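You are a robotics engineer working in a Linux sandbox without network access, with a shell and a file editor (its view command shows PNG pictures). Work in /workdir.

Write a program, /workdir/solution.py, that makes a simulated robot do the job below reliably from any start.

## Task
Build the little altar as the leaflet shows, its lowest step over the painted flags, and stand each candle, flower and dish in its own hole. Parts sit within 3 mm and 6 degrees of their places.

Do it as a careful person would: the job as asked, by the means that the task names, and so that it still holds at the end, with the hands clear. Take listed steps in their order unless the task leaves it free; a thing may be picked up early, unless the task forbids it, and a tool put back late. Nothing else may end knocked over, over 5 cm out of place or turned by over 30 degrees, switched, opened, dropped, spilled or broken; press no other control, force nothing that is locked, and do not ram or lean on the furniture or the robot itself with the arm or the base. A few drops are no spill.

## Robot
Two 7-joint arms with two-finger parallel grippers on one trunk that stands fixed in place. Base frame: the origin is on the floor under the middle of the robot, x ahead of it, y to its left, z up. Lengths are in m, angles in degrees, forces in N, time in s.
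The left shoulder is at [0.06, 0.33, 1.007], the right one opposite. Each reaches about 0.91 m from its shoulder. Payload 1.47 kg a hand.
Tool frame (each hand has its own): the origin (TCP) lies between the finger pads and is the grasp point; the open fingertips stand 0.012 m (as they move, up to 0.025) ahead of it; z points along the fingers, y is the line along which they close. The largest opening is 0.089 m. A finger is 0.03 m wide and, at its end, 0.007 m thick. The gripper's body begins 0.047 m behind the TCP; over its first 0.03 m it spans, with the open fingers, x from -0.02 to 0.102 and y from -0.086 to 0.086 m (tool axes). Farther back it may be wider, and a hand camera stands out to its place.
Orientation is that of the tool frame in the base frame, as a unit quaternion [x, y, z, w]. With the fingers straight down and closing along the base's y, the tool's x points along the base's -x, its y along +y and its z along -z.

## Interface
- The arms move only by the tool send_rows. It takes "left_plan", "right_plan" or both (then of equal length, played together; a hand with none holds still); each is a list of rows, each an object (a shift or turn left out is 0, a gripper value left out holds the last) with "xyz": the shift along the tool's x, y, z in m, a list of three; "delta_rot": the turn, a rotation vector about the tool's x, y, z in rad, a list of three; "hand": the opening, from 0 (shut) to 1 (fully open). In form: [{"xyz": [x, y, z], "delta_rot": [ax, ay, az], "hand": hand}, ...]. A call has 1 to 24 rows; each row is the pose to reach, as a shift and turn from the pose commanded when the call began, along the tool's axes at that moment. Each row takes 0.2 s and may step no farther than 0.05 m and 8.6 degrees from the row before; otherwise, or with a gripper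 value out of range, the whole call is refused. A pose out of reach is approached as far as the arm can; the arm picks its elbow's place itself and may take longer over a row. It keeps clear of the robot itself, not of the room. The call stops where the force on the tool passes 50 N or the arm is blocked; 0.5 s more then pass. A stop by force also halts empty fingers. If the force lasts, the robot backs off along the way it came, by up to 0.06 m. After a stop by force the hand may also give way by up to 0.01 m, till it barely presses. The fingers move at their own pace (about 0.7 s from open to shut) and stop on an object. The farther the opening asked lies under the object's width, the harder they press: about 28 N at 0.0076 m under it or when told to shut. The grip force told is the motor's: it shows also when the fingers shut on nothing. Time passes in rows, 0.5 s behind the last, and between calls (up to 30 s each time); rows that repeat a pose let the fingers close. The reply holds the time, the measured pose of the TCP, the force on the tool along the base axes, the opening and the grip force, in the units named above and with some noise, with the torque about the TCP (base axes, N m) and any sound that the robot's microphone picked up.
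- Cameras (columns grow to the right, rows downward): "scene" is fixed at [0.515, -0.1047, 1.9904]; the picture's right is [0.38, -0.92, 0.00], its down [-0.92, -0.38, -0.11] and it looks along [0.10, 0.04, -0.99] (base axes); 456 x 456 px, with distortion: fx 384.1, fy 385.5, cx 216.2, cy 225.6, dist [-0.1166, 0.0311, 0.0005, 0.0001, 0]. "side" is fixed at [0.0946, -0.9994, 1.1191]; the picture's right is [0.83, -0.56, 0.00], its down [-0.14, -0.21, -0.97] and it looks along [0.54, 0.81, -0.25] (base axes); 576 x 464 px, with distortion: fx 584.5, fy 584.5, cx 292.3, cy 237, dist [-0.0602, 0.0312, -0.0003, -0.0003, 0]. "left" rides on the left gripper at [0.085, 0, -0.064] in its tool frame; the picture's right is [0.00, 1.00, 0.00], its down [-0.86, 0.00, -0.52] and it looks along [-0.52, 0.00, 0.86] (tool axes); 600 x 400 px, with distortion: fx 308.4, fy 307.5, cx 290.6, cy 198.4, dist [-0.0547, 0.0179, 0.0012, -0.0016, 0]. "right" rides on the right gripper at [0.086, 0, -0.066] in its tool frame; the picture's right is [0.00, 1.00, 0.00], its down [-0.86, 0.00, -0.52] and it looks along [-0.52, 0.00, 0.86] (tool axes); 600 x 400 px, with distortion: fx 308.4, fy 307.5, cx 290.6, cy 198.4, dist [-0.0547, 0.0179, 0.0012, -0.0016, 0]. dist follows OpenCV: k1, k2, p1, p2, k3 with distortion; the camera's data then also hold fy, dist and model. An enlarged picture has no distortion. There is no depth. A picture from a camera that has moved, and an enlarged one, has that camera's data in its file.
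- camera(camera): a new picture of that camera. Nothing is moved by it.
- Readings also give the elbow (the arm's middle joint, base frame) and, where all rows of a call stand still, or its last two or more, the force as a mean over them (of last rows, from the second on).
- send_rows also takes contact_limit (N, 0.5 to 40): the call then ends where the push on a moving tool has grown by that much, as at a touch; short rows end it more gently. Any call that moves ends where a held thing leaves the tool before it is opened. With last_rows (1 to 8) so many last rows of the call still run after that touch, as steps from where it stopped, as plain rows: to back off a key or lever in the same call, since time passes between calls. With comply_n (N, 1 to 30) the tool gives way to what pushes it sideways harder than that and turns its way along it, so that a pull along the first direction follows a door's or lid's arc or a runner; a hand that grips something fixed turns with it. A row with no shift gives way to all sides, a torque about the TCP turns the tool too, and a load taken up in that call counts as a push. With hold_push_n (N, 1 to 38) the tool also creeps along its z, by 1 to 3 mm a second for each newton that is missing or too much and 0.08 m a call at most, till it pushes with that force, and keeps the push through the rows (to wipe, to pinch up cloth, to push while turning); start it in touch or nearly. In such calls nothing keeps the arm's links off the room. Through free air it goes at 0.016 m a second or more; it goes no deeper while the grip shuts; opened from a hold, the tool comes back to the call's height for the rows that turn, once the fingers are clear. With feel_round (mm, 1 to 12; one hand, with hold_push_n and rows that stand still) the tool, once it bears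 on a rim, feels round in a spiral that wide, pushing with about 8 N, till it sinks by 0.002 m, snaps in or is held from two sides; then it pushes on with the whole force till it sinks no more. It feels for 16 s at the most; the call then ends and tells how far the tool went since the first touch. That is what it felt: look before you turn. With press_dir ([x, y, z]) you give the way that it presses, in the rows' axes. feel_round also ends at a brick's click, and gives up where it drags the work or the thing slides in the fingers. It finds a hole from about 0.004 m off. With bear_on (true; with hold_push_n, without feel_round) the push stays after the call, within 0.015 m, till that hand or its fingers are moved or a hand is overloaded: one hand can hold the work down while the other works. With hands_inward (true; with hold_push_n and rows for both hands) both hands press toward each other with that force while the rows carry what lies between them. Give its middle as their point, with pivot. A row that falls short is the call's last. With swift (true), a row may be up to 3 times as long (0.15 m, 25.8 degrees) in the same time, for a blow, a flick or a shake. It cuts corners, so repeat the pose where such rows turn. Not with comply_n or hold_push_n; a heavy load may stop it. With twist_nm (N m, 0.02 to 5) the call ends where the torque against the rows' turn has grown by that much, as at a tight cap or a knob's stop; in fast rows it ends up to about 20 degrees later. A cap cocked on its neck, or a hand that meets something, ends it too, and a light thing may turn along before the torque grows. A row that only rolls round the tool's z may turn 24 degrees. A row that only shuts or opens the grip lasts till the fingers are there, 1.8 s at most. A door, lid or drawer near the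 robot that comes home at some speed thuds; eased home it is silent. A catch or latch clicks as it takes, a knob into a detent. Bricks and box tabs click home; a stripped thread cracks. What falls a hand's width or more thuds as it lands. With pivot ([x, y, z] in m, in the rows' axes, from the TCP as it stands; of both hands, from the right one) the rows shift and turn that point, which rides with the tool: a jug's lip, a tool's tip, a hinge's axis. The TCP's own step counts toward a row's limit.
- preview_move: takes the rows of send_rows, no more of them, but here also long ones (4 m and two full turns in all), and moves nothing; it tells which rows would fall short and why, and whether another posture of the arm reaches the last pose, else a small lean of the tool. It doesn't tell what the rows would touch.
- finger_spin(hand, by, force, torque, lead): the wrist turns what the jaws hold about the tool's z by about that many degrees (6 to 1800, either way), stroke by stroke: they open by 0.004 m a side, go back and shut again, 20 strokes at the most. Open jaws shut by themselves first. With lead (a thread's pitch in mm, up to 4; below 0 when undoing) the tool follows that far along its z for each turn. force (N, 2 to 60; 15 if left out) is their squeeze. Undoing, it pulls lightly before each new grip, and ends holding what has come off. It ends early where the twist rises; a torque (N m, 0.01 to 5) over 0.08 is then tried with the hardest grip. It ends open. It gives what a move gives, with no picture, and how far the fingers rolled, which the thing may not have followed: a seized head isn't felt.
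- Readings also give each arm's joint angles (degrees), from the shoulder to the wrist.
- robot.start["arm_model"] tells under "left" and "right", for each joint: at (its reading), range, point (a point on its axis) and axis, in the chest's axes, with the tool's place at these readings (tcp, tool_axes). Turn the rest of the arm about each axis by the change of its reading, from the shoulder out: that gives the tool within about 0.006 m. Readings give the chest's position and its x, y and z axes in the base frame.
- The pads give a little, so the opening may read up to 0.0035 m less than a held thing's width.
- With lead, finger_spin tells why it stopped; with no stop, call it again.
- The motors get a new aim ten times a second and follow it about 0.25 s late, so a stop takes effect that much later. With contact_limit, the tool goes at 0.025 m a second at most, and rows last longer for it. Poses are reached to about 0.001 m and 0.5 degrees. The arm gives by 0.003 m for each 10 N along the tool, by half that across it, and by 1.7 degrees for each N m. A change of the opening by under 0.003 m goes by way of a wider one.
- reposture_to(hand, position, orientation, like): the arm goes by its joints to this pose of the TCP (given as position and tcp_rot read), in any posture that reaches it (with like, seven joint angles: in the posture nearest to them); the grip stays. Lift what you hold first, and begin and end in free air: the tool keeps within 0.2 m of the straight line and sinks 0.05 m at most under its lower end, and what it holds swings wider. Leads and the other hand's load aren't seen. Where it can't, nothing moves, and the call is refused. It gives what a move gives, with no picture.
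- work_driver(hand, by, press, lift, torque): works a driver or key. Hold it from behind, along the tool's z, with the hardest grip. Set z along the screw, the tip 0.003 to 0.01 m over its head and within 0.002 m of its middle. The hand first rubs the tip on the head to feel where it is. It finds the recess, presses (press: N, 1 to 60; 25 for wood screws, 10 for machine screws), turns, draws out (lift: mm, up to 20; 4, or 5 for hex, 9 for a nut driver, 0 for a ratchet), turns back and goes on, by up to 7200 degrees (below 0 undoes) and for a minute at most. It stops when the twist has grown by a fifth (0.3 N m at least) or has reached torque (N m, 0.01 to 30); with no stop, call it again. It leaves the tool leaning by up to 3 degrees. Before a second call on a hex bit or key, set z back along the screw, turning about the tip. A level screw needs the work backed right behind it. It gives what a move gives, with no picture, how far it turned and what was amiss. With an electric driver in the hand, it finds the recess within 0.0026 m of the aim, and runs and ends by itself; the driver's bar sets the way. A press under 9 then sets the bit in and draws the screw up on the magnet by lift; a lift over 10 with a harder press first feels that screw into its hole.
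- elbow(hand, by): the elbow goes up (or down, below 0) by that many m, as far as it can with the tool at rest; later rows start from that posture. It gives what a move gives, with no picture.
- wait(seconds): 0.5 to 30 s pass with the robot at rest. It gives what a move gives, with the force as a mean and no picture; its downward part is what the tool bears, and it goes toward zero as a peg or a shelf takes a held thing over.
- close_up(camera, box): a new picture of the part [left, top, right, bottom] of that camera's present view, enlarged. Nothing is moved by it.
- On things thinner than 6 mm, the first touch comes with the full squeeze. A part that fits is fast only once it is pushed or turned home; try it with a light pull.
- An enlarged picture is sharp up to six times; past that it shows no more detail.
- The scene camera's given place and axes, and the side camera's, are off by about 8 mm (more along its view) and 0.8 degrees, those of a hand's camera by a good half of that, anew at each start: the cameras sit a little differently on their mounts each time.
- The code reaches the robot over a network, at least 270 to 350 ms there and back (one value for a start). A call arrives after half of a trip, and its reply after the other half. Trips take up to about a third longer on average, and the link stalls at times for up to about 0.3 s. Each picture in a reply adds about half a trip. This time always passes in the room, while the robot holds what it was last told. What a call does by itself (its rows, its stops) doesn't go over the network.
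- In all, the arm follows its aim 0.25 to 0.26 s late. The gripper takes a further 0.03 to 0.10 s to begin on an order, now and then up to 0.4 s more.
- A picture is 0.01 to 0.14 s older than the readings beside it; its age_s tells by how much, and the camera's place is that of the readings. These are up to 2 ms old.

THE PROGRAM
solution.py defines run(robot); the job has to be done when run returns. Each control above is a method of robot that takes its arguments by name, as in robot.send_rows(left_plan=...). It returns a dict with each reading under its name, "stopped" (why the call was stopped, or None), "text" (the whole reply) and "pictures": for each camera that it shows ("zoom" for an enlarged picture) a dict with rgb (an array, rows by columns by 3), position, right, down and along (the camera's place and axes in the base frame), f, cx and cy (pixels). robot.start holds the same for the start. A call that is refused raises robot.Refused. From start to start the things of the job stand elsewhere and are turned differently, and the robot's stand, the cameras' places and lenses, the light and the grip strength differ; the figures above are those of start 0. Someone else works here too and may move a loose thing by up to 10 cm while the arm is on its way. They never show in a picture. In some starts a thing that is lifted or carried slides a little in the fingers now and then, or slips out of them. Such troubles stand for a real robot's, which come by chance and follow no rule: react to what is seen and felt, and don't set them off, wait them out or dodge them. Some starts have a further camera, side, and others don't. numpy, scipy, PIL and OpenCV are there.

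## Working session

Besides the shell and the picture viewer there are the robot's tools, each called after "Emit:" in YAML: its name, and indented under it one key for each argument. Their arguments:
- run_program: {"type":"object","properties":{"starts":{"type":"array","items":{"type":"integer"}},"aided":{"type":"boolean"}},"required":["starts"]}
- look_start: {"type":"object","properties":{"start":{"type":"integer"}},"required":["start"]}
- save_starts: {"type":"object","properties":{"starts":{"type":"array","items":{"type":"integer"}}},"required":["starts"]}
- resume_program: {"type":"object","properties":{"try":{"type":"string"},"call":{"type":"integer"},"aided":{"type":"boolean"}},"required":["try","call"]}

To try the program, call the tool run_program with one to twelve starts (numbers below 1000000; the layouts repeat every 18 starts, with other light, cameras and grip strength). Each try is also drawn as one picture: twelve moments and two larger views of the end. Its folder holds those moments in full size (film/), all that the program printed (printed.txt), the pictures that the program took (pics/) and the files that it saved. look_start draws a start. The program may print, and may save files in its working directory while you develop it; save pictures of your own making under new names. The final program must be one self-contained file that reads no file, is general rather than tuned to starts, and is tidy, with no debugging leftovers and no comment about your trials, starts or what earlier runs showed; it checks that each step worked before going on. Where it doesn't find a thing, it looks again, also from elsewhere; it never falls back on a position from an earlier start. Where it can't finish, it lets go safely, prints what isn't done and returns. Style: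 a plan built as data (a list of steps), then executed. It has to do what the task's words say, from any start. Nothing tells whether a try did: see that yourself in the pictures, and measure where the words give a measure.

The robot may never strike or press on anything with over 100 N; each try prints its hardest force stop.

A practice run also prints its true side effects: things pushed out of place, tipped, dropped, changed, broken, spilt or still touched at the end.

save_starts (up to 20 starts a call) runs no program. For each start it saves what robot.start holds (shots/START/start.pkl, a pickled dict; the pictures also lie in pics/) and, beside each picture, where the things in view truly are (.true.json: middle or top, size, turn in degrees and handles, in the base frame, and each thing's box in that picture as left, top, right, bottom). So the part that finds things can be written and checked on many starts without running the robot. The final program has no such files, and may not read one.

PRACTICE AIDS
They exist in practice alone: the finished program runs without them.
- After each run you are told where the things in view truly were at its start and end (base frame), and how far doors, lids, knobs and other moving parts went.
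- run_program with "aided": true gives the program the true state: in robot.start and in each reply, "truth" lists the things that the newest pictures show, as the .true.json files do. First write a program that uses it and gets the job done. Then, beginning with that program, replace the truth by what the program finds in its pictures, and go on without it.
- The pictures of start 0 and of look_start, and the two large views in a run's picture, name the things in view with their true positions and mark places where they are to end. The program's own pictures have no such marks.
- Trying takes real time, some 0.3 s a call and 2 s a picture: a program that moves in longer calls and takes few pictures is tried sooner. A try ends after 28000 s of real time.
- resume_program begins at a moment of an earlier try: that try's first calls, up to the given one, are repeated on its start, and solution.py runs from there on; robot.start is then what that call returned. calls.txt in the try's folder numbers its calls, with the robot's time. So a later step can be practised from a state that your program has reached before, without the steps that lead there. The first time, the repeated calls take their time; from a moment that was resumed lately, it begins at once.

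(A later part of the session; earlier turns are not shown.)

```bash
cd /workdir; cat src/h_sight.py
```

```text
# ---------------------------------------------------------------- keeping track of the parts

# The kit, in the order in which it is looked for: colour, kind, number, height as laid out (mm).
KIT = [("brown", "base", 1, 0), ("purple", "purple step", 1, 12), ("pink", "pink step", 1, 12),
       ("orange", "orange step", 1, 12), ("wood", "side", 2, 20), ("yellow", "marigold", 2, 16),
       ("green", "arch", 1, 0), ("green", "cross", 1, 16), ("blue", "candle", 2, 16), ("cream", "bowl", 2, 6),
       ("red", "pot", 1, 6), ("wood", "post", 2, 16), ("white", "candle", 2, 16)]

# The least support for a part that is where it was expected, for one found elsewhere, and for no doubt left.
SEEN, FOUND, SURE = 0.26, 0.44, 0.62

# How the parts lie that have fallen over.
FALLEN = {"side": [about("x", 90), about("x", -90)], "arch": [about("y", 94.5)], "cross": [about("y", 94)],
          "marigold": [about("y", 82)], "post": [about("y", 90)], "candle": [about("y", 93.3)],
          "bowl": [about("y", 48)], "pot": [about("y", 48)]}


def spread(part, shift):
    """How far a resting part may be from where it is thought to be."""
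    if part.fallen:
        return doubt(shift, 5)
    if "step" in part.kind:
        return doubt(shift, [1, 5, 3], part.pose[:3, :3])
    return doubt(shift, [0.005, 0.005, 3] if part.kind == "base" else [0.03, 0.03, 6])


def grip_spread(part, tool):
    """How far a held part may be from where it is thought to be: flat pads leave it three ways to move."""
    bulging = part.kind in ("marigold", "bowl", "pot")
    across, roll = 0.5 if bulging else 0.04, 1.0 if bulging or "step" in part.kind else 0.04
    lever = np.eye(6)
    lever[:3, 3:] = np.cross(part.pose[:3, 3] - tool[:3, 3], np.eye(3))
    return lever @ doubt([2, across, 2], [roll, 2, roll if part.kind in ROUND else 0.04], tool[:3, :3]) @ lever.T


class Sight(World):
    """Finds the parts and measures them again before they are touched."""

    def tour(self):
        """Pictures of the whole table: from the scene camera, and from both hands in turn."""
        above = [self.shoot(["scene"], patch(WORKSPACE + [0, y, 0], 0.215))[0] for y in (0.3, -0.03, -0.36)]
        rounds = []
        for hand, y in (("right", -0.27), ("left", 0.17)):
            if not self.busy(hand):
                rounds.append(self.look_round(hand, WORKSPACE + [0.1 * self.whim(), y + 0.2 * self.whim(), 0.02], 5))
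                self.go_home(hand)
        return above, [view for views in itertools.zip_longest(*rounds) for view in views if view]

    def survey(self):
        """Finds the whole kit, how the cameras sit and where the table is free."""
        for hand in HANDS:
            self.arms.reposture(hand, HOME[hand])
        above, close = self.tour()
        self.learn_table_colour(above + close)
        found, missing = [], []
        for colour, kind, _, height in KIT[:4]:
            rests, finds = resting(kind, TABLE_HEIGHT + height * MM, sunk=True), []
            for view in above + close[:4]:
                if view in above or not any(find.support > FOUND for find in finds):
                    finds += search(Part(colour, kind), [view], rests, found, doubt([9, 9, 3], [0.01, 0.01, 5]),
                                    WORKSPACE, 0.7, count=2)
            if not any(find.support > FOUND for find in finds):
                raise Trouble(f"no {kind} is in sight")
            found.append(max(finds, key=lambda find: find.support))
            note(kind, round(found[-1].support, 2), found[-1].pose[:3, 3])  # DEV
        for _ in range(2):
            calibrate(above + close, found, lambda part: spread(part, 30))
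        for colour, kind, number, height in KIT[4:]:
            rests = resting(kind, found[0].pose[2, 3] + height * MM, sunk=True)
            for _ in range(number):
                for scouts, count in ((4, 3), (len(close), 8)):
                    finds = search(Part(colour, kind), close, rests, found, doubt([6, 6, 4], [0.03, 0.03, 6]),
                                   WORKSPACE, 0.7, scouts, count)
                    note(colour, kind, [(round(find.support, 2), find.pose[:3, 3].round(3)) for find in finds[:2]])  # DEV
                    if finds and finds[0].support > FOUND:
                        found.append(finds[0])
                        break
                else:
                    missing.append(finds[0] if finds else Part(colour, kind, pose(None, WORKSPACE)))
        bodies = [Body([part], spread(part, 8)) for part in found]
        fit(above + close, bodies, found, 3 * MM, list(self.cameras.values()))
        note("survey", [(p.kind[:4], round(p.support, 2)) for p in found])  # DEV
        self.base, self.parts, self.lost = found[0], found, missing
        self.table = Table(self.base.pose[2, 3], above + close, found + missing)
        self.face_flags(close)

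    def learn_table_colour(self, views):
        spots = np.stack(np.mgrid[-34:38, -120:110, :1], -1).reshape(-1, 3) * 5 * MM + WORKSPACE
        for camera in self.cameras.values():
            colours = []
            for view in (view for view in views if view.camera is camera):
                pixels = view.project(spots)[0]
                colours.append(sample(view.rgb, pixels)[view.contains(pixels) & ~view.hidden(spots, [])])
            camera.table_colour = commonest(np.vstack(colours))

    def face_flags(self, views):
        """Turns the base's frame so that its -x is toward the face with the painted flags."""
        painted = {}
        for side in (-1, 1):
            face = apply(self.base.pose, np.stack(np.mgrid[:1, -120:121:2, 6:18:2], -1).reshape(-1, 3) * MM
                         + [side * 0.105, 0, 0])
            for view in views:
                if unit(view.pose[:3, 3] - face.mean(0)) @ self.base.pose[:3, 0] * side > 0.15:
                    pixels = view.project(face)[0]
                    shown = view.contains(pixels) & ~view.hidden(face, self.others(self.base))
                    logs = np.log(sample(view.rgb, pixels)[shown] / view.camera.table_colour + 0.1)
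                    painted.setdefault(side, []).extend(np.ptp(logs, axis=1) > 0.35)
        share = {side: np.mean(painted[side]) if len(painted.get(side, ())) > 100 else 0.08 for side in (-1, 1)}
        note("flags", share)  # DEV
        if share[1] > share[-1]:
            self.base.pose = self.base.pose @ pose(about("z", 180))

    def refit(self, part, views):
        """Measures a loose part where it is thought to be; tells whether it is there."""
        trial = replace(part)
        covariance = doubt([4, 4, 1], 0.01) + spread(part, 0.1) / 4
        fit(views, [Body([trial], covariance)], self.others(part), 6 * MM)
        note("refit", part.kind, round(trial.support, 2), change(trial.pose, part.pose))  # DEV
        if trial.support > SEEN:
            part.pose, part.support = trial.pose, trial.support
        return trial.support > SEEN

    def altar_body(self, parts, shift=4, degrees=2):
        return Body(parts, doubt([shift, shift, 0.7], [0.01, 0.01, degrees]), self.altar)

    def refit_altar(self, views, reach=8 * MM):
        """Measures the altar where it is thought to be; tells whether it is there."""
        body, before = self.altar_body(self.altar[:6]), [part.pose for part in self.altar]
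        found = fit(views, [body], self.parts, reach)
        note("altar", round(support(found), 2), change(body.pose, body.prior))  # DEV
        if support(found) < SEEN:
            for part, T in zip(self.altar, before):
                part.pose = T
        return support(found) >= SEEN

    def rests(self, part):
        """The ways in which a part may have come to rest, in groups of one height and lean; likeliest first."""
        if part in self.altar:
            yield resting(part.kind, part.pose[2, 3], sunk=True)
            return
        laid_out = next(height for _, kind, _, height in KIT if kind == part.kind)
        yield resting(part.kind, self.table.height + laid_out * MM, sunk=True)
        for height in [0, 19] + [slot.place[2] + 8 for slot in self.mounted if "step" in slot.kind]:
            for lean in FALLEN.get(part.kind, []):
                yield resting(part.kind, self.table.height + height * MM, lean)
            if height != laid_out:
                yield resting(part.kind, self.table.height + height * MM, sunk=True)

    def settled(self, part, views):
        """A part as it is found close to its last pose, where it may have sunk or be stuck askew."""
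        extent = np.abs(part.shape.corners).max(0)
        steps = [5 * MM / max(extent[2], reach) for reach in extent[1::-1]]
        leans = [part.pose @ pose(turn(np.r_[np.multiply(steps, counts), 0]))
                 for counts in itertools.product(range(-2, 3), repeat=2)]
        shifts = np.stack(np.mgrid[-8:9:2, -8:9:2, -30:15:2], -1).reshape(-1, 3) * MM
        trial = replace(part, sunk=not part.fallen, shaded=False)
        trial.pose = lock_on(views, trial, leans, shifts, self.parts)
        fit(views, [Body([trial], doubt(4, 4))], self.parts, 6 * MM)
        note("settled", round(trial.support, 2), change(trial.pose, part.pose))  # DEV
        return replace(trial, support=0) if any(overlap(trial, other) for other in self.parts) else trial

    def seek(self, part):
        """A part as it is found anew, first near its last place and then all over the table."""
        free = [hand for hand in HANDS if not self.busy(hand)]
        for hand in free:
            self.go_home(hand)
        known = self.others(*self.altar) if part in self.altar else self.parts
        best = replace(part, support=0)
        for wide in (False, True):
            if wide:
                near, (above, close) = WORKSPACE, self.tour()
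                views = close + above
            else:
                near = np.r_[part.middle[:2], (part.middle[2] + self.table.height) / 2]
                views = self.look_round(max(free, key=lambda hand: SIGN[hand] * near[1]), near, 4, 0.17)
                if part not in self.altar:
                    best = self.settled(part, views)
            keep("seek", views, known)  # DEV
            for rests in self.rests(part):
                if best.support > 0.75:
                    break
                model = Part(part.colour, part.kind, rests[0], sunk=tilt(rests[0]) < 30)
                turns = doubt([6, 6, 5], 5) if "step" in part.kind else spread(model, [6, 6, 5])
                finds = search(model, views, rests, known, turns, near, 0.7 if wide else 0.22,
                               count=3 if model.fallen else 6)
                finds = [find for find in finds if not (find.fallen and self.table.takes_up(find.cloud))]
                note("seek", part, round(tilt(rests[0])), rests[0][2, 3].round(3), [(round(c.support, 2), c.middle.round(3)) for c in finds[:2]])  # DEV
                best = max([best] + finds, key=lambda find: find.support)
            if best.support > (FOUND if wide else SURE):
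                return best
        raise Trouble(f"the {part} isn't to be seen")

    def find_lost(self):
        while self.lost:
            self.parts.append(replace(self.seek(self.lost[0]), strayed=True))
            del self.lost[0]

    def find_altar(self):
        """Finds the altar anew by its lowest step or, before that is on, by its base."""
        mark = next((part for part in self.altar if part.kind == "purple step"), self.base)
        found = nearest_alike(mark.kind, self.seek(mark).pose, mark.pose)
        self.altar_body([mark]).move(difference(found, mark.pose) * [1, 1, 0, 0, 0, 1])

    def carriers(self, part):
        """The mounted parts that tell best where a part's seat is."""
        also = {"pink step": ("purple step", "orange step"), "arch": ("orange step", "pink step")}
        kinds = (CARRIER[part.kind], *also.get(part.kind, ()))
        return [other for other in self.altar if other.kind in kinds and other is not part]

    def gauge(self, slot, cameras, sag=0.0):
        """Measures the held part, which may hang lower by sag, and its seat side by side; tells if that is there."""
        held, seat = self.held, self.seat(slot)
        part, others = held.part, self.others(held.part)
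        views = self.shoot(cameras, np.vstack([part.cloud, apply(seat, part.shape.cloud), patch(seat[:3, 3], 0.035)]))
        tool, believed = self.arms.tool(held.hand), part.pose
        covariance = grip_spread(part, tool)
        shifts = grid(tool[:3, 0], tool[:3, 2], 0.018 + sag / 2, 1.5 * MM) - sag / 2 * UP
        swings = [tool @ pose(about("y", degrees)) @ held.in_hand for degrees in range(-30, 31, 3)]
        guessed = [lock_on(views, part, swings[first:first + 7], shifts, others) for first in (0, 7, 14)]
        scored = []
        for T in [believed] + guessed:
            trial = replace(part, pose=T)
            score = evidence(fit(views, [Body([trial], covariance)], others, 4 * MM))
            scored.append((score + 12, believed) if T is believed else (score, trial.pose))
            note("  trial", round(trial.support, 2), round(score), change(trial.pose, believed))  # DEV
        part.pose = max(scored, key=lambda entry: entry[0])[1]
        mounts = [view.slacken(*slack) for view, slack in zip(views, ((0.5, 0.15), (1.5, 0.3)))]
        bodies = [Body([part], covariance), self.altar_body(self.carriers(part))]
        found = fit(views, bodies, self.parts, 5 * MM, mounts)
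        carried = support([contour for contour in found if contour.part is not part])
        note("gauge", round(part.support, 2), change(part.pose, believed), round(carried, 2), change(bodies[1].pose, bodies[1].prior))  # DEV
        keep("gauge", views, self.parts)  # DEV
        if part.support > SEEN:
            held.in_hand = inverse(tool) @ part.pose
        self.follow()
        return carried > SEEN

    def sits(self, part, slot, views):
        """Whether the views show a part well within its slot's tolerance."""
        trial = replace(part, pose=nearest_alike(part.kind, self.seat(slot), part.pose), shaded=True)
        views = [copy.copy(view) for view in views]
        mounts = [view.slacken(1.0, 0.2) for view in views]
        bodies = [Body([trial], doubt([1.5, 1.5, 3], 2)), self.altar_body(self.carriers(part), 2, 1)]
        fit(views, bodies, self.others(part) + [trial], 5 * MM, mounts)
        error = difference(trial.pose, nearest_alike(part.kind, self.seat(slot), trial.pose))
        note("misfit", round(trial.support, 2), change(trial.pose, nearest_alike(part.kind, self.seat(slot), trial.pose)), part)  # DEV
        keep("misfit", views, self.others(part) + [trial])  # DEV
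        return trial.support > SURE and np.linalg.norm(error[:3]) < 2.7 * MM and np.linalg.norm(error[3:]) < 5 * DEG
```

```bash
cd /workdir; cat src/i_job.py; cat dev/hooks.py
```

```text
# ---------------------------------------------------------------- building

FOOTED = ("purple step", "orange step", "pink step", "arch", "bowl", "pot")      # parts that stand on the bare table
DISHES = ("bowl", "pot")


class Builder(Sight):
    """Carries out the steps of the plan."""

    def take(self, part, target):
        """Looks at a part from just above and shuts the fingers on it, ready to bring it to target()."""
        for _ in range(4):
            transfer = plan_transfer(part, target(), self.obstacles(part))
            if transfer is None:
                raise Trouble(f"no way to hold the {part} is within reach")
            hand, wide = transfer.hand, transfer.grasp.wide
            note("take", part.kind, hand, round(transfer.cost, 1), describe(hand, transfer.pick), describe(hand, transfer.place))  # DEV
            over = shifted(transfer.pick @ pose(None, (0, 0, -0.05)), 0.02 * UP)
            self.travel(hand, self.obstacles().cleared(over, wide), wide)
            views = self.shoot([hand], part.cloud, 0.04)
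            if part in self.altar and not self.refit_altar(views):
                self.find_altar()
            elif part not in self.altar and not self.refit(part, views):
                keep("lost", views, self.parts)  # DEV
                raise Trouble(f"the {part} isn't where it was")
            if alike(part, part.pose, transfer.origin, 3 * MM):
                break
        else:
            raise Trouble(f"the {part} doesn't stay where it is")
        measured = nearest_alike(part.kind, part.pose, transfer.origin)
        transfer.in_hand = inverse(transfer.pick) @ transfer.origin
        transfer.origin, transfer.pick = measured, measured @ inverse(transfer.in_hand)
        self.travel(hand, transfer.pick, wide)
        width = self.arms.grip(hand, 0)
        note("grip", width, self.arms.state[hand + "_contact_force"], change(self.arms.tool(hand), transfer.pick))  # DEV
        if abs(width - transfer.grasp.width) > 3.5 * MM:
            self.arms.grip(hand, wide)
            raise Trouble(f"the fingers shut to {width / MM:.0f} mm on the {part}")
        return transfer

    def pick_up(self, part, target):
        """Takes a loose part and lifts it out of its holder; one that the fingers miss is sought anew."""
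        try:
            self.held = self.take(part, target)
        except Trouble:
            self.lose(part)
            raise
        hand, part.sunk, part.shaded = self.held.hand, False, True
        self.move(hand, [shifted(self.arms.aims[hand], (DEPTH[part.kind] + 0.012) * UP)], 4 * MM, contact_limit=20)

    def holding(self, target):
        """The tool's pose with which the held part is at target."""
        held = self.held
        return nearest_alike(held.part.kind, target, held.place @ held.in_hand) @ inverse(held.in_hand)

    def gap(self, seated):
        """How far the hand stands over the pose at which its part would be seated."""
        self.follow()
        note("gap", change(self.arms.tool(self.held.hand), seated), self.arms.state[self.held.hand + "_contact_force"], self.arms.state["stopped"])  # DEV
        return self.arms.tool(self.held.hand)[2, 3] - seated[2, 3]

    def lower(self, seated, limit):
        """Goes straight down, to a touch of that force."""
        self.arms.move(self.held.hand, [shifted(seated, -0.012 * UP)], 2 * MM, contact_limit=limit)
        return self.gap(seated)

    def insert(self, seated, feel):
        """Lowers the held part into its hole, feeling round on the rim if asked to; tells whether it is in."""
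        hand, depth = self.held.hand, DEPTH[self.held.part.kind]
        gap = self.lower(seated, 5)
        if feel and abs(gap - depth) < 2.5 * MM:
            aim = self.arms.aims[hand]
            self.arms.play(hand, [aim] * 4, hold_push_n=8, feel_round=3, press_dir=(-aim[2, :3]).tolist())
            note("feel")  # DEV
            gap = self.gap(seated)
        if 1.5 * MM < gap < depth - 1 * MM:
            gap = self.lower(seated, 10)
        return -4 * MM < gap < 2.1 * MM

    def release(self, hand, rest=None):
        """Opens the fingers a little and draws them away till they are clear; a held part stays at rest."""
        if self.held:
            part, self.held = self.held.part, None
            part.pose, part.sunk, part.shaded = nearest_alike(part.kind, rest, part.pose), tilt(rest) < 30, False
        opening = self.arms.grip(hand, self.arms.opening(hand) + 9 * MM)
        obstacles, start = self.obstacles(), self.arms.aims[hand]
        overhung = obstacles.gaps(start, opening, (0.012, 0.024)).min() < -0.5 * MM
        back = start @ pose(None, (0, 0, -0.03 * overhung))
        self.move(hand, [back] * int(overhung) + [obstacles.cleared(shifted(back, 0.02 * UP), opening)], 8 * MM)

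    def set_down(self, target):
        hand, seated = self.held.hand, self.holding(target)
        self.travel(hand, shifted(seated, (DEPTH[self.held.part.kind] + 0.008) * UP))
        self.insert(seated, feel=tilt(target) < 30 and self.held.part.kind not in FOOTED)
        self.release(hand, target)

    def put_back(self):
        self.held.place = self.held.pick
        self.set_down(self.held.origin)

    def free_places(self, part, swept):
        """For each of some free spots, nearest first, the poses in which a part fits there."""
        table, margin = self.table, 0.038 if part.kind in DISHES else 0.018
        if part.kind == "side" and swept is None:      # it is laid on the base, where both hands can stand it up
            level, free = self.base.cloud[:, 2].max(), table.room(self.others(part, self.base)) > margin
            borne = table.distance(~table.near([self.base.skin], 8 * MM)) > 0.05
        else:
            level, borne = table.height, table.cells[..., 0] < 0.72
            free = (table.room(self.others(part)) > margin) & (table.distance(~table.ground) > 0.75 * margin)
        if swept is not None:
            free &= table.distance(swept) > 0.038
        stands = part.kind in FOOTED and not (part.fallen and part.kind == "arch")
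        rests = [resting(part.kind, level, lean) for lean in ([np.eye(3)] if stands else FALLEN[part.kind])]
        rests = [T for group in rests for T in group[::1 + len(group) // (10 if stands else 30)]]
        spots, used = table.cells[::3, ::3][(free & borne)[::3, ::3]], []
        for spot in spots[np.argsort(np.linalg.norm(spots - part.middle[:2], axis=1) + spots[:, 0])]:
            if all(np.linalg.norm(spot - other) > 0.06 for other in used):
                poses = [shifted(T, np.r_[spot - apply(T, part.shape.middle)[:2], 0]) for T in rests]
                poses = [T for T in poses if free[table.index(apply(T, part.shape.cloud))].all()]
                if poses:
                    used.append(spot)
                    yield spot, poses

    def park(self, part, swept=None, seat=None):
        """Sets a part down on a free spot: outside the swept cells, or such that it can go on to its seat."""
        obstacles, options = self.obstacles(part), []
        for spot, poses in itertools.islice(self.free_places(part, swept), 12):
            for T in poses:
                plans = [plan_transfer(part, T, obstacles)]
                if plans[0] and seat is not None:
                    plans.append(plan_transfer(replace(part, pose=T), seat, obstacles))
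                if all(plans):
                    options.append((sum(plan.cost for plan in plans) + 8 * np.linalg.norm(spot - part.middle[:2]), T))
            if len(options) >= 4:
                break
        if not options:
            self.lose(part)
            raise Trouble(f"the {part} can't be brought to a better place")
        target = min(options, key=lambda option: option[0])[1]
        note("park", part.kind, target[:3, 3], heading(target))  # DEV
        self.pick_up(part, lambda: target)
        self.set_down(target)

    def fetch(self, slot):
        """Lifts the handiest part for a slot; one that has strayed comes first, and is laid ready if need be."""
        fitting = [part for part in self.loose if (part.colour, part.kind) == (slot.colour, slot.kind)]
        plans = [plan_transfer(part, self.seat(slot), self.obstacles(part)) for part in fitting]
        if any(plans):
            part = min(filter(None, plans), key=lambda plan: plan.cost - 20 * plan.part.strayed).part
        else:
            part = max(fitting, key=lambda part: part.strayed)
            if not part.fallen and part.kind not in FOOTED:
                self.lose(part)
                raise Trouble(f"the {part} is out of reach")
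            self.park(part, seat=self.seat(slot))
        self.pick_up(part, lambda: self.seat(slot))

    def hover(self, slot):
        """The tool's pose with the held part over its seat; the lower steps keep clear of the riser behind them."""
        aside = 8 * MM * (slot.kind in ("purple step", "orange step"))
        return self.holding(self.seat(slot) @ pose(None, (-aside, 0, DEPTH[slot.kind] + 0.014)))

    def offer(self, slot, feel):
        """Brings the held part down into its seat and tells whether it is in; if not, raises it again."""
        hand, seated = self.held.hand, self.holding(self.seat(slot))
        above = shifted(seated, (DEPTH[slot.kind] + 0.012) * UP)
        self.move(hand, [self.hover(slot), above], 5 * MM, 2.0, contact_limit=7)
        if self.insert(seated, feel):
            return True
        self.move(hand, [above, self.hover(slot)], 5 * MM)
        return False

    def mount(self, slot):
        """Puts a part into its slot, and checks that it sits there."""
        if self.setbacks and self.mounted and all(part.kind in ("base", "side", "purple step") for part in self.altar):
            self.draw_base()
        if self.held and self.arms.twisted(self.held.hand):
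            self.go_home(self.held.hand)
        if self.held and Posture(self.held.hand, self.hover(slot)).spare < 0:
            self.put_back()
        sag = 0.04 if self.held else 0     # a part that is still held after a trouble may have slid far down
        if not self.held:
            self.fetch(slot)
        hand, part = self.held.hand, self.held.part
        self.travel(hand, shifted(self.hover(slot), sag * UP))
        seat = self.seat(slot)
        probes = np.vstack([part.cloud, apply(seat, part.shape.cloud)])
        cameras = self.watch(hand, seat[:3, 3] + 0.02 * UP, probes[probes[:, 2] > seat[2, 3] - MM][::9])
        note("watch", cameras, describe(OTHER[hand], self.arms.tool(OTHER[hand])))  # DEV
        if sag:
            self.gauge(slot, cameras, sag)
            self.move(hand, [self.hover(slot)], 5 * MM, 2.0, contact_limit=7)
        if not any(self.gauge(slot, cameras) and self.offer(slot, feel) for feel in (False, True, True)):
            self.travel(hand, shifted(self.held.pick, 0.08 * UP))
            self.find_altar()
            raise Trouble(f"the {part} won't go in")
        self.release(hand, self.seat(slot))
        points = np.vstack([part.cloud, patch(part.pose[:3, 3], 0.035)])
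        self.mounted[slot] = part
        self.check(slot, self.shoot(cameras, points))

    def check(self, slot, views):
        """Makes sure that a slot's part sits in it, with a second look where these views leave a doubt."""
        part = self.mounted[slot]
        part.pose = nearest_alike(part.kind, self.seat(slot), part.pose)
        if not self.sits(part, slot, views):
            hand = "left" if slot.place[1] > 0 else "right"
            self.go_home(OTHER[hand])
            if not self.sits(part, slot, self.look_round(hand, part.middle, 3, max(0.06, part.shape.radius))):
                del self.mounted[slot]
                self.lose(part)
                raise Trouble(f"the {part} doesn't sit in its place")

    @cached_property
    def base_goal(self):
        """Where both hands reach all over the base: square at the table's near edge, with room at its sides."""
        room = self.table.room([part for part in self.loose if part.kind not in DISHES])
        options = []
        for y in np.arange(-0.16, 0.1, 0.005):
            T = pose(None, (self.table.near_edge(y) + 0.112, y, self.table.height))
            T = nearest_alike("base", T, self.base.pose)
            beside = apply(T, self.base.shape.cloud[np.abs(self.base.shape.cloud[:, 0]) < 0.085])
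            options.append((abs(y + 0.06) + 3 * max(0, 0.03 - room[self.table.index(beside)].min()), T))
        return min(options, key=lambda option: option[0])[1]

    def draw_base(self):
        """Slides the base within reach by its first side, after setting aside what lies in its way."""
        goal, handle = self.base_goal, self.altar[1]
        note("goal", goal[:3, 3], change(goal, self.base.pose))  # DEV
        for _ in range(3):
            error = difference(goal, self.base.pose)
            if np.linalg.norm(error[:2]) < 9 * MM and abs(error[5]) < 3 * DEG:
                return
            if self.held:
                self.put_back()
            track = [moved(self.base.pose, share * error) for share in np.linspace(0, 1, 12)]
            swept = self.table.near([apply(T, self.base.shape.skin) for T in track], 4 * MM)
            distance = self.table.distance(swept)
            for part in self.loose:
                movable = part.kind in DISHES or (part.fallen and self.setbacks < 3)
                if movable and distance[self.table.index(part.cloud)].min() < 0.02:
                    self.park(part, swept)
            hand = self.take(handle, lambda: goal @ inverse(self.base.pose) @ handle.pose).hand
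            start = self.arms.aims[hand]
            self.arms.move(hand, [goal @ inverse(self.base.pose) @ start], 5 * MM, 1.0, contact_limit=20)
            reached = self.arms.tool(hand) @ inverse(start) @ self.base.pose
            reached = pose(about("z", heading(reached)), (*reached[:2, 3], self.base.pose[2, 3]))
            self.altar_body([self.base]).move(difference(reached, self.base.pose))
            note("drawn", self.arms.state["stopped"], change(reached, goal))  # DEV
            self.release(hand)
            if not self.refit_altar(self.look_round(hand, self.base.middle, 2, 0.17), 15 * MM):
                self.find_altar()
        raise Trouble("the base doesn't come near")

    def inspect(self):
        """Looks the altar over; an offering that has left its hole since is put in again."""
        for slot in SLOTS:
            if slot not in self.mounted:
                self.mount(slot)
        views = []
        for hand in HANDS:
            self.go_home(OTHER[hand])
            views += self.look_round(hand, self.base.middle + 0.1 * UP, 2, 0.15)
        if not self.refit_altar(views):
            self.find_altar()
        for slot in SLOTS:
            if slot.kind not in CARRIER.values():
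                self.check(slot, views)

    def withdraw(self):
        """Puts back what is still held or, failing that, sets it straight down; takes both hands clear."""
        if self.held and self.setbacks < 2:
            self.put_back()
        elif self.held:
            hand = self.held.hand
            self.lower(shifted(self.arms.aims[hand], (self.table.height - self.held.part.cloud[:, 2].min()) * UP), 5)
            self.release(hand, self.held.part.pose)
        for hand in HANDS:
            self.go_home(hand)

    def attempt(self, action, *arguments):
        """Does one step, again after each trouble; tells the last trouble if it never works."""
        for self.setbacks in range(6):
            try:
                if action != "withdraw":
                    self.find_lost()
                getattr(self, action)(*arguments)
                return None
            except (Trouble, ValueError) as error:
                trouble = error
                note("TROUBLE", trouble, "" if isinstance(error, Trouble) else traceback.format_exc())  # DEV
        return trouble


# ---------------------------------------------------------------- the job

PLAN = [
    ("survey",),
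    ("mount", Slot("wood", "side", (0, -100, 22))),
    ("draw_base",),
    ("mount", Slot("wood", "side", (0, 100, 22))),
    ("mount", Slot("purple", "purple step", (-60, 0, 52))),
    ("mount", Slot("orange", "orange step", (0, 0, 82))),
    ("mount", Slot("pink", "pink step", (60, 0, 112))),
    ("mount", Slot("green", "cross", (60, 0, 120))),
    ("mount", Slot("yellow", "marigold", (60, -60, 120))),
    ("mount", Slot("yellow", "marigold", (60, 60, 120))),
    ("mount", Slot("wood", "post", (60, -118, 120))),
    ("mount", Slot("wood", "post", (60, 118, 120))),
    ("mount", Slot("green", "arch", (60, 0, 190))),
    ("mount", Slot("white", "candle", (0, -72, 90))),
    ("mount", Slot("blue", "candle", (0, -24, 90))),
    ("mount", Slot("blue", "candle", (0, 24, 90))),
    ("mount", Slot("white", "candle", (0, 72, 90))),
    ("mount", Slot("red", "pot", (-60, 0, 60))),
    ("mount", Slot("cream", "bowl", (-60, -68, 60))),
    ("mount", Slot("cream", "bowl", (-60, 68, 60))),
    ("inspect",),
    ("withdraw",),
]
SLOTS = [step[1] for step in PLAN if step[0] == "mount"]


def run(robot):
    robot = recorded(robot)  # DEV
    builder = Builder(robot)
    for number, step in enumerate(PLAN):
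        note("==", *step)  # DEV
        trouble = builder.attempt(*step)
        if trouble:
            builder.attempt("withdraw")
            print(f"Stopped, because {trouble}. Not done:")
            for undone in PLAN[number:-1]:
                print("  ", *undone)
            return
    print("The altar is built.")

# ---- DEV hooks
import pickle, time, os, glob, traceback
np.set_printoptions(precision=3, suppress=True, linewidth=200)
DEV = dict(clock=0.0, calls=0, pics=0, out=None, t0=time.time())
def note(*a):
    line = '[%d p%d %.0fs c%.0f] ' % (DEV['calls'], DEV['pics'], DEV['clock'], time.process_time()) + ' '.join(str(x) for x in a).replace('np.float64', '').replace('np.float32', '')
    if DEV.get('echo'): print(line)
    else:
        with open('log.txt', 'a') as f: f.write(line + '\n')
def change(A, B):
    d = difference(A, B); return '(%.1f %.1f %.1f|%.1f %.1f %.1f)' % (*(d[:3] / MM), *(d[3:] / DEG))
def describe(h, T):
    P = Posture(h, T)
    return '<%.3f %.3f %.3f yaw%.0f lean%.0f sp%.0f q%s>' % (*T[:3, 3], np.degrees(np.arctan2(-T[0, 1], T[1, 1])) % 360 - 180, np.degrees(np.arcsin(T[2, 0])), P.spare / MM, P.joints[4:].round().astype(int))
def keep(tag, views, parts):
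    if DEV.get('keep'): DEV['keep'](tag, views, parts)
class Recorder:
    def __init__(self, robot):
        self.robot, self.start, self.Refused = robot, robot.start, robot.Refused
        self.save = not DEV.get('echo')
        self.put(('start', {}, robot.start))
    def put(self, entry):
        if self.save:
            n, kw, r = entry
            if isinstance(r, dict) and n != 'start': r = dict(r, pictures={k: {a: b for a, b in p.items() if a != 'rgb'} for k, p in r.get('pictures', {}).items()})
            with open('calls.pkl', 'ab') as f: pickle.dump((n, kw, r), f)
    def __getattr__(self, name):
        def call(**kw):
            try: r = getattr(self.robot, name)(**kw)
            except self.Refused as e:
                self.put((name, kw, str(e))); note('REFUSED', name, e); raise
            DEV['calls'] += 1; DEV['clock'] = r.get('clock', DEV['clock']); DEV['pics'] += bool(r.get('pictures'))
            self.put((name, kw, r))
            if r.get('stopped') and 'contact_limit' not in kw: note('STOP', r['stopped'])
            for l in r['text'].split('\n'):
                if 'sound' in l.lower() or 'out of reach' in l: note('TEXT', l[:200])
            return r
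        return call
def recorded(robot): return Recorder(robot)
```

```bash
cd /workdir; cat dev/fake.py; cat /tmp/fin.py
```

```text
"""Kinematic stand-in for the robot, to shake out logic errors offline. usage: fake.py start [events]"""
import sys, glob, os
src=''.join(open(f).read() for f in sorted(glob.glob('src/[a-z]_*.py')))+open('dev/hooks.py').read()
src=src.replace("        super().__init__(pieces)\n        samples = []","        super().__init__(pieces); self.holes=holes\n        samples = []")
open("/tmp/fake_src_%d.py"%os.getpid(),'w').write(src); exec(compile(src,"/tmp/fake_src_%d.py"%os.getpid(),'exec'))
exec(open('dev/vis.py').read())
TC=np.array([91,71,53.])
def rgb_of(name):
    line=COLOURS[name][2]; a,b,l=line[len(line)//2] if len(line)>2 else np.mean(line,0); g=l-(a+b)/3
    return np.clip((np.exp([g+a,g,g+b])-.03)*TC,0,255)
def faces(solid):
    if not hasattr(solid,'F'):
        solid.F=[]
        for k,(h,pl) in enumerate(zip(solid.hulls,solid.planes)):
            for p in pl:
                v=h.points[np.abs(h.points@p[:3]+p[3])<2e-6]
                if len(v)>2: solid.F.append((k,p,v))
    return solid.F
def render(T,f,c,size,items):
    S=2; W,H=size[0]*S,size[1]*S; f=f*S; c=(np.array(c)+.5)*S-.5
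    im=np.full((H,W,3),170,np.float32); iz=np.zeros((H,W),np.float32); I=inverse(T)
    def poly(v,n,d,col,bias=1):
        if v[:,2].min()<.01:
            hull=v[cv2.convexHull((v@np.linalg.svd(n[None])[2][1:].T).astype(np.float32),returnPoints=False)[:,0]]; out=[]
            for a,b in zip(hull,np.roll(hull,-1,0)):
                if a[2]>=.01: out.append(a)
                if (a[2]>=.01)!=(b[2]>=.01): out.append(a+(b-a)*(.01-a[2])/(b[2]-a[2]))
            if len(out)<3: return
            v=np.array(out)
        u=v[:,:2]/v[:,2:]*f+c; lo=np.maximum(u.min(0).astype(int)-1,0); hi=np.minimum(u.max(0).astype(int)+2,[W,H])
        if (hi<=lo).any(): return
        m=np.zeros((hi[1]-lo[1],hi[0]-lo[0]),np.uint8); cv2.fillPoly(m,[cv2.convexHull(((u-lo)*16).round().astype(np.int32))],1,8,4)
        z=-(n[0]*(np.arange(lo[0],hi[0])-c[0])/f+n[2]+n[1]*(np.arange(lo[1],hi[1])[:,None]-c[1])/f)/d
        z=np.clip(z,1/v[:,2].max(),1/v[:,2].min())*bias
        sl=np.s_[lo[1]:hi[1],lo[0]:hi[0]]; m=(m>0)&(z>iz[sl]); iz[sl][m]=z[m]; im[sl][m]=col
    for solid,P,name in items:
        M=I@P
        for k,p,v in faces(solid):
            n=M[:3,:3]@p[:3]; d=p[3]-n@M[:3,3]
            if d<=1e-5: continue
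            nm=(120,105,100) if k<2 and str(name) in('white','blue','yellow') else name
            col=rgb_of(nm) if isinstance(nm,str) else np.array(nm,float); nw=P[:3,:3]@p[:3]
            poly(apply(M,v),n,d,col*(.8+.2*nw[2]-.08*nw[0]+.04*nw[1]))
            if abs(p[2])>.999:
                for h in getattr(solid,'holes',()): poly(apply(M,np.c_[h*MM,np.full(len(h),v[0,2])]),n,d,col*.3,1.0005)
    im=cv2.GaussianBlur(cv2.resize(im,size,interpolation=cv2.INTER_AREA),(0,0),.6)
    return np.clip(im+np.random.randn(*im.shape)*2,0,255).astype(np.uint8)
class Fake:
    class Refused(Exception): pass
    def __init__(s,start,events=''):
        s.rng=np.random.default_rng(start); s.events=dict(e.split('=') for e in events.split(',') if e)
        st=pickle.load(open(f'shots/{start%18}/start.pkl','rb')); s.st=st; s.clock=0
        s.T={h:pose(Rotation.from_quat(st[h+'_tcp_rot']).as_matrix(),st[h+'_position']) for h in HANDS}; s.w={h:.089 for h in HANDS}
        s.lens={k:View(p,Camera()) for k,p in st['pictures'].items()}
        s.eye={h:inverse(s.T[h])@s.lens[h].given for h in HANDS}
        s.err={k:moved(pose(),s.rng.normal(size=6)*np.r_[[.004]*3,[.4*DEG]*3]) for k in s.lens}
        s.P=[Part(*p) for p in pickle.load(open(f'dev/cal{start}.pkl','rb'))[1]]; s.base=s.P[0]; s.on=[]
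        dz=.74-s.base.pose[2,3]
        for p in s.P:
            p.pose[2,3]+=dz
            if 'step' not in p.kind: p.pose=pose(about('z',heading(p.pose)),(*p.pose[:2,3],.74+[k[3] for k in KIT if k[1]==p.kind][0]*MM))
        B=lambda x,y,z,c:(Solid([box(x,y,z)]),pose(),c)
        s.fix=[B((530,1150),(-640,590),(700,740),TC),B((575,715),(-390,-250),(740,756),(140,115,85)),B((765,925),(-340,-260),(740,760),(95,75,48)),
               B((654,662),(145,385),(740,752),(150,125,95)),B((818,826),(145,385),(740,752),(150,125,95)),B((940,1130),(-250,200),(740,741),(220,220,215))]
        s.flag=Solid([box((-105.3,-105),(-120,120),(8,16))]); s.held={}; s.slots=[a[1] for a in PLAN if a[0]=='mount']; s.start=s.reply(); s.start['pictures']=st['pictures']; s.grips=0
    def reply(s,stopped=None,text=''):
        r=dict(stopped=stopped,text=text,pictures={},clock=s.clock)
        for h in HANDS: r.update({h+'_position':s.T[h][:3,3].tolist(),h+'_tcp_rot':Rotation.from_matrix(s.T[h][:3,:3]).as_quat().tolist(),h+'_grip_width':s.w[h],h+'_joint angles':Posture(h,s.T[h]).joints.tolist(),h+'_contact_force':[0,0,0]})
        return r
    def wait(s,seconds): s.clock+=seconds; return s.reply()
    def elbow(s,hand,by): return s.reply()
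    def reposture_to(s,hand,position,orientation,like):
        s.clock+=3; s.T[hand]=pose(Rotation.from_quat(orientation).as_matrix(),position)
        if hand in s.held: s.held[hand][0].pose=s.T[hand]@s.held[hand][1]
        return s.reply()
    def close_up(s,camera,box):
        L=s.lens[camera]; G=s.T[camera]@s.eye[camera] if camera in HANDS else L.given; k=L.size[0]/(box[2]-box[0]); c=(L.centre-box[:2])*k
        assert box[0]>=0 and box[1]>=0 and box[2]<=L.size[0] and box[3]<=L.size[1]
        items=s.fix+[(p.shape,p.pose,p.colour) for p in s.P]+[(s.flag,s.base.pose,(200,30,120))]+[(Solid([globals()['box'](*zip(a,b)) for a,b in gripper_boxes(s.w[h])[:-1]/MM]),s.T[h],(40,38,36)) for h in HANDS]
        r=s.reply(); r['pictures']={'zoom':dict(rgb=render(G@s.err[camera],L.f*k,c,tuple(int(v) for v in L.size),items),f=L.f*k,cx=c[0],cy=c[1],position=G[:3,3],right=G[:3,0],down=G[:3,1],along=G[:3,2])}
        return r
    def seat_of(s,p):
        c=[nearest_alike(p.kind,s.base.pose@pose(None,np.array(sl.place)*MM),p.pose) for sl in s.slots if sl.kind==p.kind]
        return min(c,key=lambda T:np.linalg.norm(T[:3,3]-p.pose[:3,3])) if c else None
    def fingers(s,h,w):
        if h in s.held:
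            if w>s.w[h]:
                p=s.held.pop(h)[0]; T=s.seat_of(p); d=difference(p.pose,T)
                if np.linalg.norm(d[:3])<.003:
                    if p not in s.on: s.on.append(p); print('   fake: seated',p.kind,change(p.pose,T))
                    p.pose=T
                else: print('   fake: released',p.kind,p.pose[:3,3],'tilt %.0f'%tilt(p.pose))
                s.w[h]=w
            return
        if w<s.w[h]:
            for p in s.P:
                q=apply(inverse(s.T[h]),p.skin); q=q[(np.abs(q[:,0])<.015)&(q[:,2]<.023)&(q[:,2]>-.016)&(np.abs(q[:,1])<s.w[h]/2+.001)]
                if len(q) and np.ptp(q[:,1])>max(w,.002):
                    off=(q[:,1].max()+q[:,1].min())/2; s.w[h]=np.ptp(q[:,1]); G=shifted(inverse(s.T[h])@p.pose,[0,-off*(p not in s.on),0]); s.held[h]=(p,G); s.grips+=1; s.rows=0
                    print('   fake: gripped',p.kind,'off %.1f'%(off/MM)); return
        s.w[h]=w
    def event(s,h):
        e=s.events.get(str(s.grips))
        if h not in s.held or not e: return
        s.rows+=1; kind,n,*a=e.split(':'); a=[float(v) for v in a]
        if s.rows!=int(n): return
        p,G=s.held[h]
        if kind=='slide': s.held[h]=(p,pose(about('y',a[2]),(a[0]*MM,0,a[1]*MM))@G); print('   fake: SLIDE')
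        if kind=='move': q=s.P[int(a[0])]; D=moved(q.pose,np.r_[a[1]*MM,a[2]*MM,0,0,0,a[3]*DEG])@inverse(q.pose); print('   fake: MOVE',q.kind); [setattr(r,'pose',D@r.pose) for r in [q]+(s.on if q is s.base else [])]
        if kind=='drop':
            R=about('z',a[2])@about('y',a[3])@about('x',a[4] if len(a)>4 else 0); p.pose=pose(R,(a[0],a[1],.74-(p.shape.corners@R[2]).min())); del s.held[h]; s.w[h]=0; print('   fake: DROP',p.kind); return 'the held thing left the tool'
    def lagged(s,h,poses):
        p,G=s.held.get(h,(None,None)); others=[q for q in s.P if q is not p]; pts=np.vstack([q.skin for q in others]); own=np.concatenate([[q.kind]*len(q.shape.skin) for q in others]); tree=cKDTree(pts)
        T=poses[0]; worst=[(1,''),(1,'')]; b=gripper_boxes(s.w[h]); first=None
        for A,B in zip(poses,poses[1:]):
            for f in (.25,.5,.75,1):
                T=moved(T,difference(moved(A,f*difference(B,A)),T)*.05/.25)
                if np.linalg.norm((T-poses[0])[:2,3])<.012: continue
                x=apply(inverse(T),pts); m=np.linalg.norm(x,axis=1)<.2
                if m.any(): g=np.maximum(b[:,:1]-x[m],x[m]-b[:,1:]).max(2).min(0); worst[0]=min(worst[0],(g.min(),own[m][g.argmin()]))
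                if p: d,i=tree.query(apply(T@G,p.shape.cloud)); worst[1]=min(worst[1],(d.min(),p.kind+'/'+own[i[d.argmin()]]))
        if min(worst)[0]<.014: print('   fake: LAG gripper %.0f %s load %.0f %s'%(worst[0][0]/MM,worst[0][1],worst[1][0]/MM,worst[1][1]))
    def send_rows(s,left_plan=None,right_plan=None,contact_limit=None,**kw):
        h='left' if left_plan else 'right'; rows=left_plan or right_plan; O=s.T[h]; last=pose(); assert 1<=len(rows)<=24
        for r in rows:
            D=pose(turn(r['delta_rot']),r['xyz']); d=difference(D,last); last=D
            if np.linalg.norm(d[:3])>.05 or np.linalg.norm(d[3:])>8.6*DEG: raise s.Refused('step too long %s'%d)
        s.clock+=.9; text=''
        if os.environ.get('LAG') and not contact_limit and 'hold_push_n' not in kw and len(rows)>3: s.lagged(h,[O]+[O@pose(turn(r['delta_rot']),r['xyz']) for r in rows])
        for r in rows:
            T=O@pose(turn(r['delta_rot']),r['xyz']); s.clock+=.2
            if not Posture(h,T).spare>0: print('   fake: OUT OF REACH',h,describe(h,T)); return s.reply(None,'out of reach')
            if 'hand' in r: s.fingers(h,r['hand']*.089)
            before=s.T[h]; s.T[h]=T; e=s.event(h)
            if e: return s.reply(e)
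            p=None
            if h in s.held:
                p,G=s.held[h]; N=T@G
                if p in s.on and N[2,3]-p.pose[2,3]<.002:
                    N=pose(about('z',heading(N)),(*N[:2,3],p.pose[2,3])); D=N@inverse(p.pose)
                    for q in [s.base]+s.on: q.pose=D@q.pose
                else:
                    if p in s.on: s.on.remove(p)
                    down=T[2,3]<before[2,3]-1e-5; p.pose=N; S=s.seat_of(p); floor=.74+N[2,3]-p.cloud[:,2].min()
                    if np.linalg.norm((S-N)[:2,3])<.02:
                        ends=p.shape.cloud[p.shape.cloud[:,2]<p.shape.cloud[:,2].min()+.001]
                        floor=S[2,3]+(DEPTH[p.kind] if np.linalg.norm((apply(S,ends)-apply(N,ends))[:,:2],axis=1).max()>.0018 else 0)
                    if down and N[2,3]<floor:
                        s.T[h]=shifted(T,(floor-N[2,3])*UP); p.pose=s.T[h]@G
                        if not contact_limit: print('   fake: CRASH load',p.kind)
                        return s.reply('touch')
                    for q in s.P:
                        if q is not p and not contact_limit and overlap(p,q): print('   fake: load hits',q.kind)
            for q in s.P:
                if q is not p and np.linalg.norm(q.middle-T[:3,3])<.3:
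                    x=apply(inverse(T),q.skin); b=gripper_boxes(s.w[h])
                    g=np.maximum(b[:,:1]-x,x-b[:,1:]).max(2).min()
                    if g<-.0005:
                        print('   fake: gripper hits',q.kind,'%.1f'%(g/MM))
                        if contact_limit: s.T[h]=before; return s.reply('touch')
            a=arms_apart(arm_balls('left',s.T['left']),arm_balls('right',s.T['right']))
            if a<0: print('   fake: ARMS %.0f'%(a/MM))
        return s.reply()
if __name__=='__main__':
    DEV['echo']=True; K=[]; DEV['keep']=lambda tag,views,parts:K.extend(overlay(v,parts,up=1) for v in views)
    F=Fake(int(sys.argv[1]),sys.argv[2] if len(sys.argv)>2 else '')
    try: run(F)
    finally:
        if K: sheet(K[-12:],'v/a.png',3)
        print(len(F.on),'mounted')
import cv2,glob,os,sys,numpy as np
D=sorted(glob.glob(f'/workdir/runs/{sys.argv[1]}_start*'),key=lambda d:int(d.split('start')[1]))
k=int(sys.argv[2]); I=[]
for d in D:
    f=sorted(glob.glob(d+'/pics/*_zoom.png'),key=lambda f:int(os.path.basename(f).split('_')[0]))[k]
    im=cv2.resize(cv2.imread(f),(480,320),interpolation=cv2.INTER_AREA); im=(255*(im/255)**.75).astype(np.uint8)
    cv2.putText(im,d.split('start')[1],(5,22),0,.8,(0,255,255),2); I.append(im)
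while len(I)%3: I.append(I[0]*0)
cv2.imwrite('/workdir/v/a.png',np.vstack([np.hstack(I[i:i+3]) for i in range(0,len(I),3)]))
```

```bash
cd /workdir; export OMP_NUM_THREADS=1; (timeout 560 python3 dev/fake.py 0 "1=slide:14:0:30:0,7=slide:14:3:12:10" > /tmp/f0.txt 2>&1 &) ; timeout 560 python3 dev/fake.py 5 "1=slide:14:5:37:5" > /tmp/f5.txt 2>&1; sleep 5; grep -n "TROUBLE\|fake: [A-Z]\|mounted\|hits\|Error\|released" /tmp/f0.txt /tmp/f5.txt | cut -c1-220 | head -50
```

```text
/tmp/f0.txt:28:   fake: SLIDE
/tmp/f0.txt:29:[52 p14 86s c40] TROUBLE the right hand was stopped: touch 
/tmp/f0.txt:52:   fake: released bowl [ 0.66 -0.55  0.75] tilt 0
/tmp/f0.txt:59:   fake: released bowl [0.58 0.45 0.75] tilt 0
/tmp/f0.txt:66:   fake: released pot [0.66 0.46 0.75] tilt 0
/tmp/f0.txt:92:   fake: SLIDE
/tmp/f0.txt:327:18 mounted
/tmp/f5.txt:28:   fake: SLIDE
/tmp/f5.txt:29:[52 p14 87s c40] TROUBLE the right hand was stopped: touch 
/tmp/f5.txt:52:   fake: released bowl [0.58 0.47 0.75] tilt 0
/tmp/f5.txt:59:   fake: released bowl [ 0.58 -0.52  0.75] tilt 0
/tmp/f5.txt:66:   fake: released pot [ 0.66 -0.55  0.75] tilt 0
/tmp/f5.txt:326:18 mounted
```

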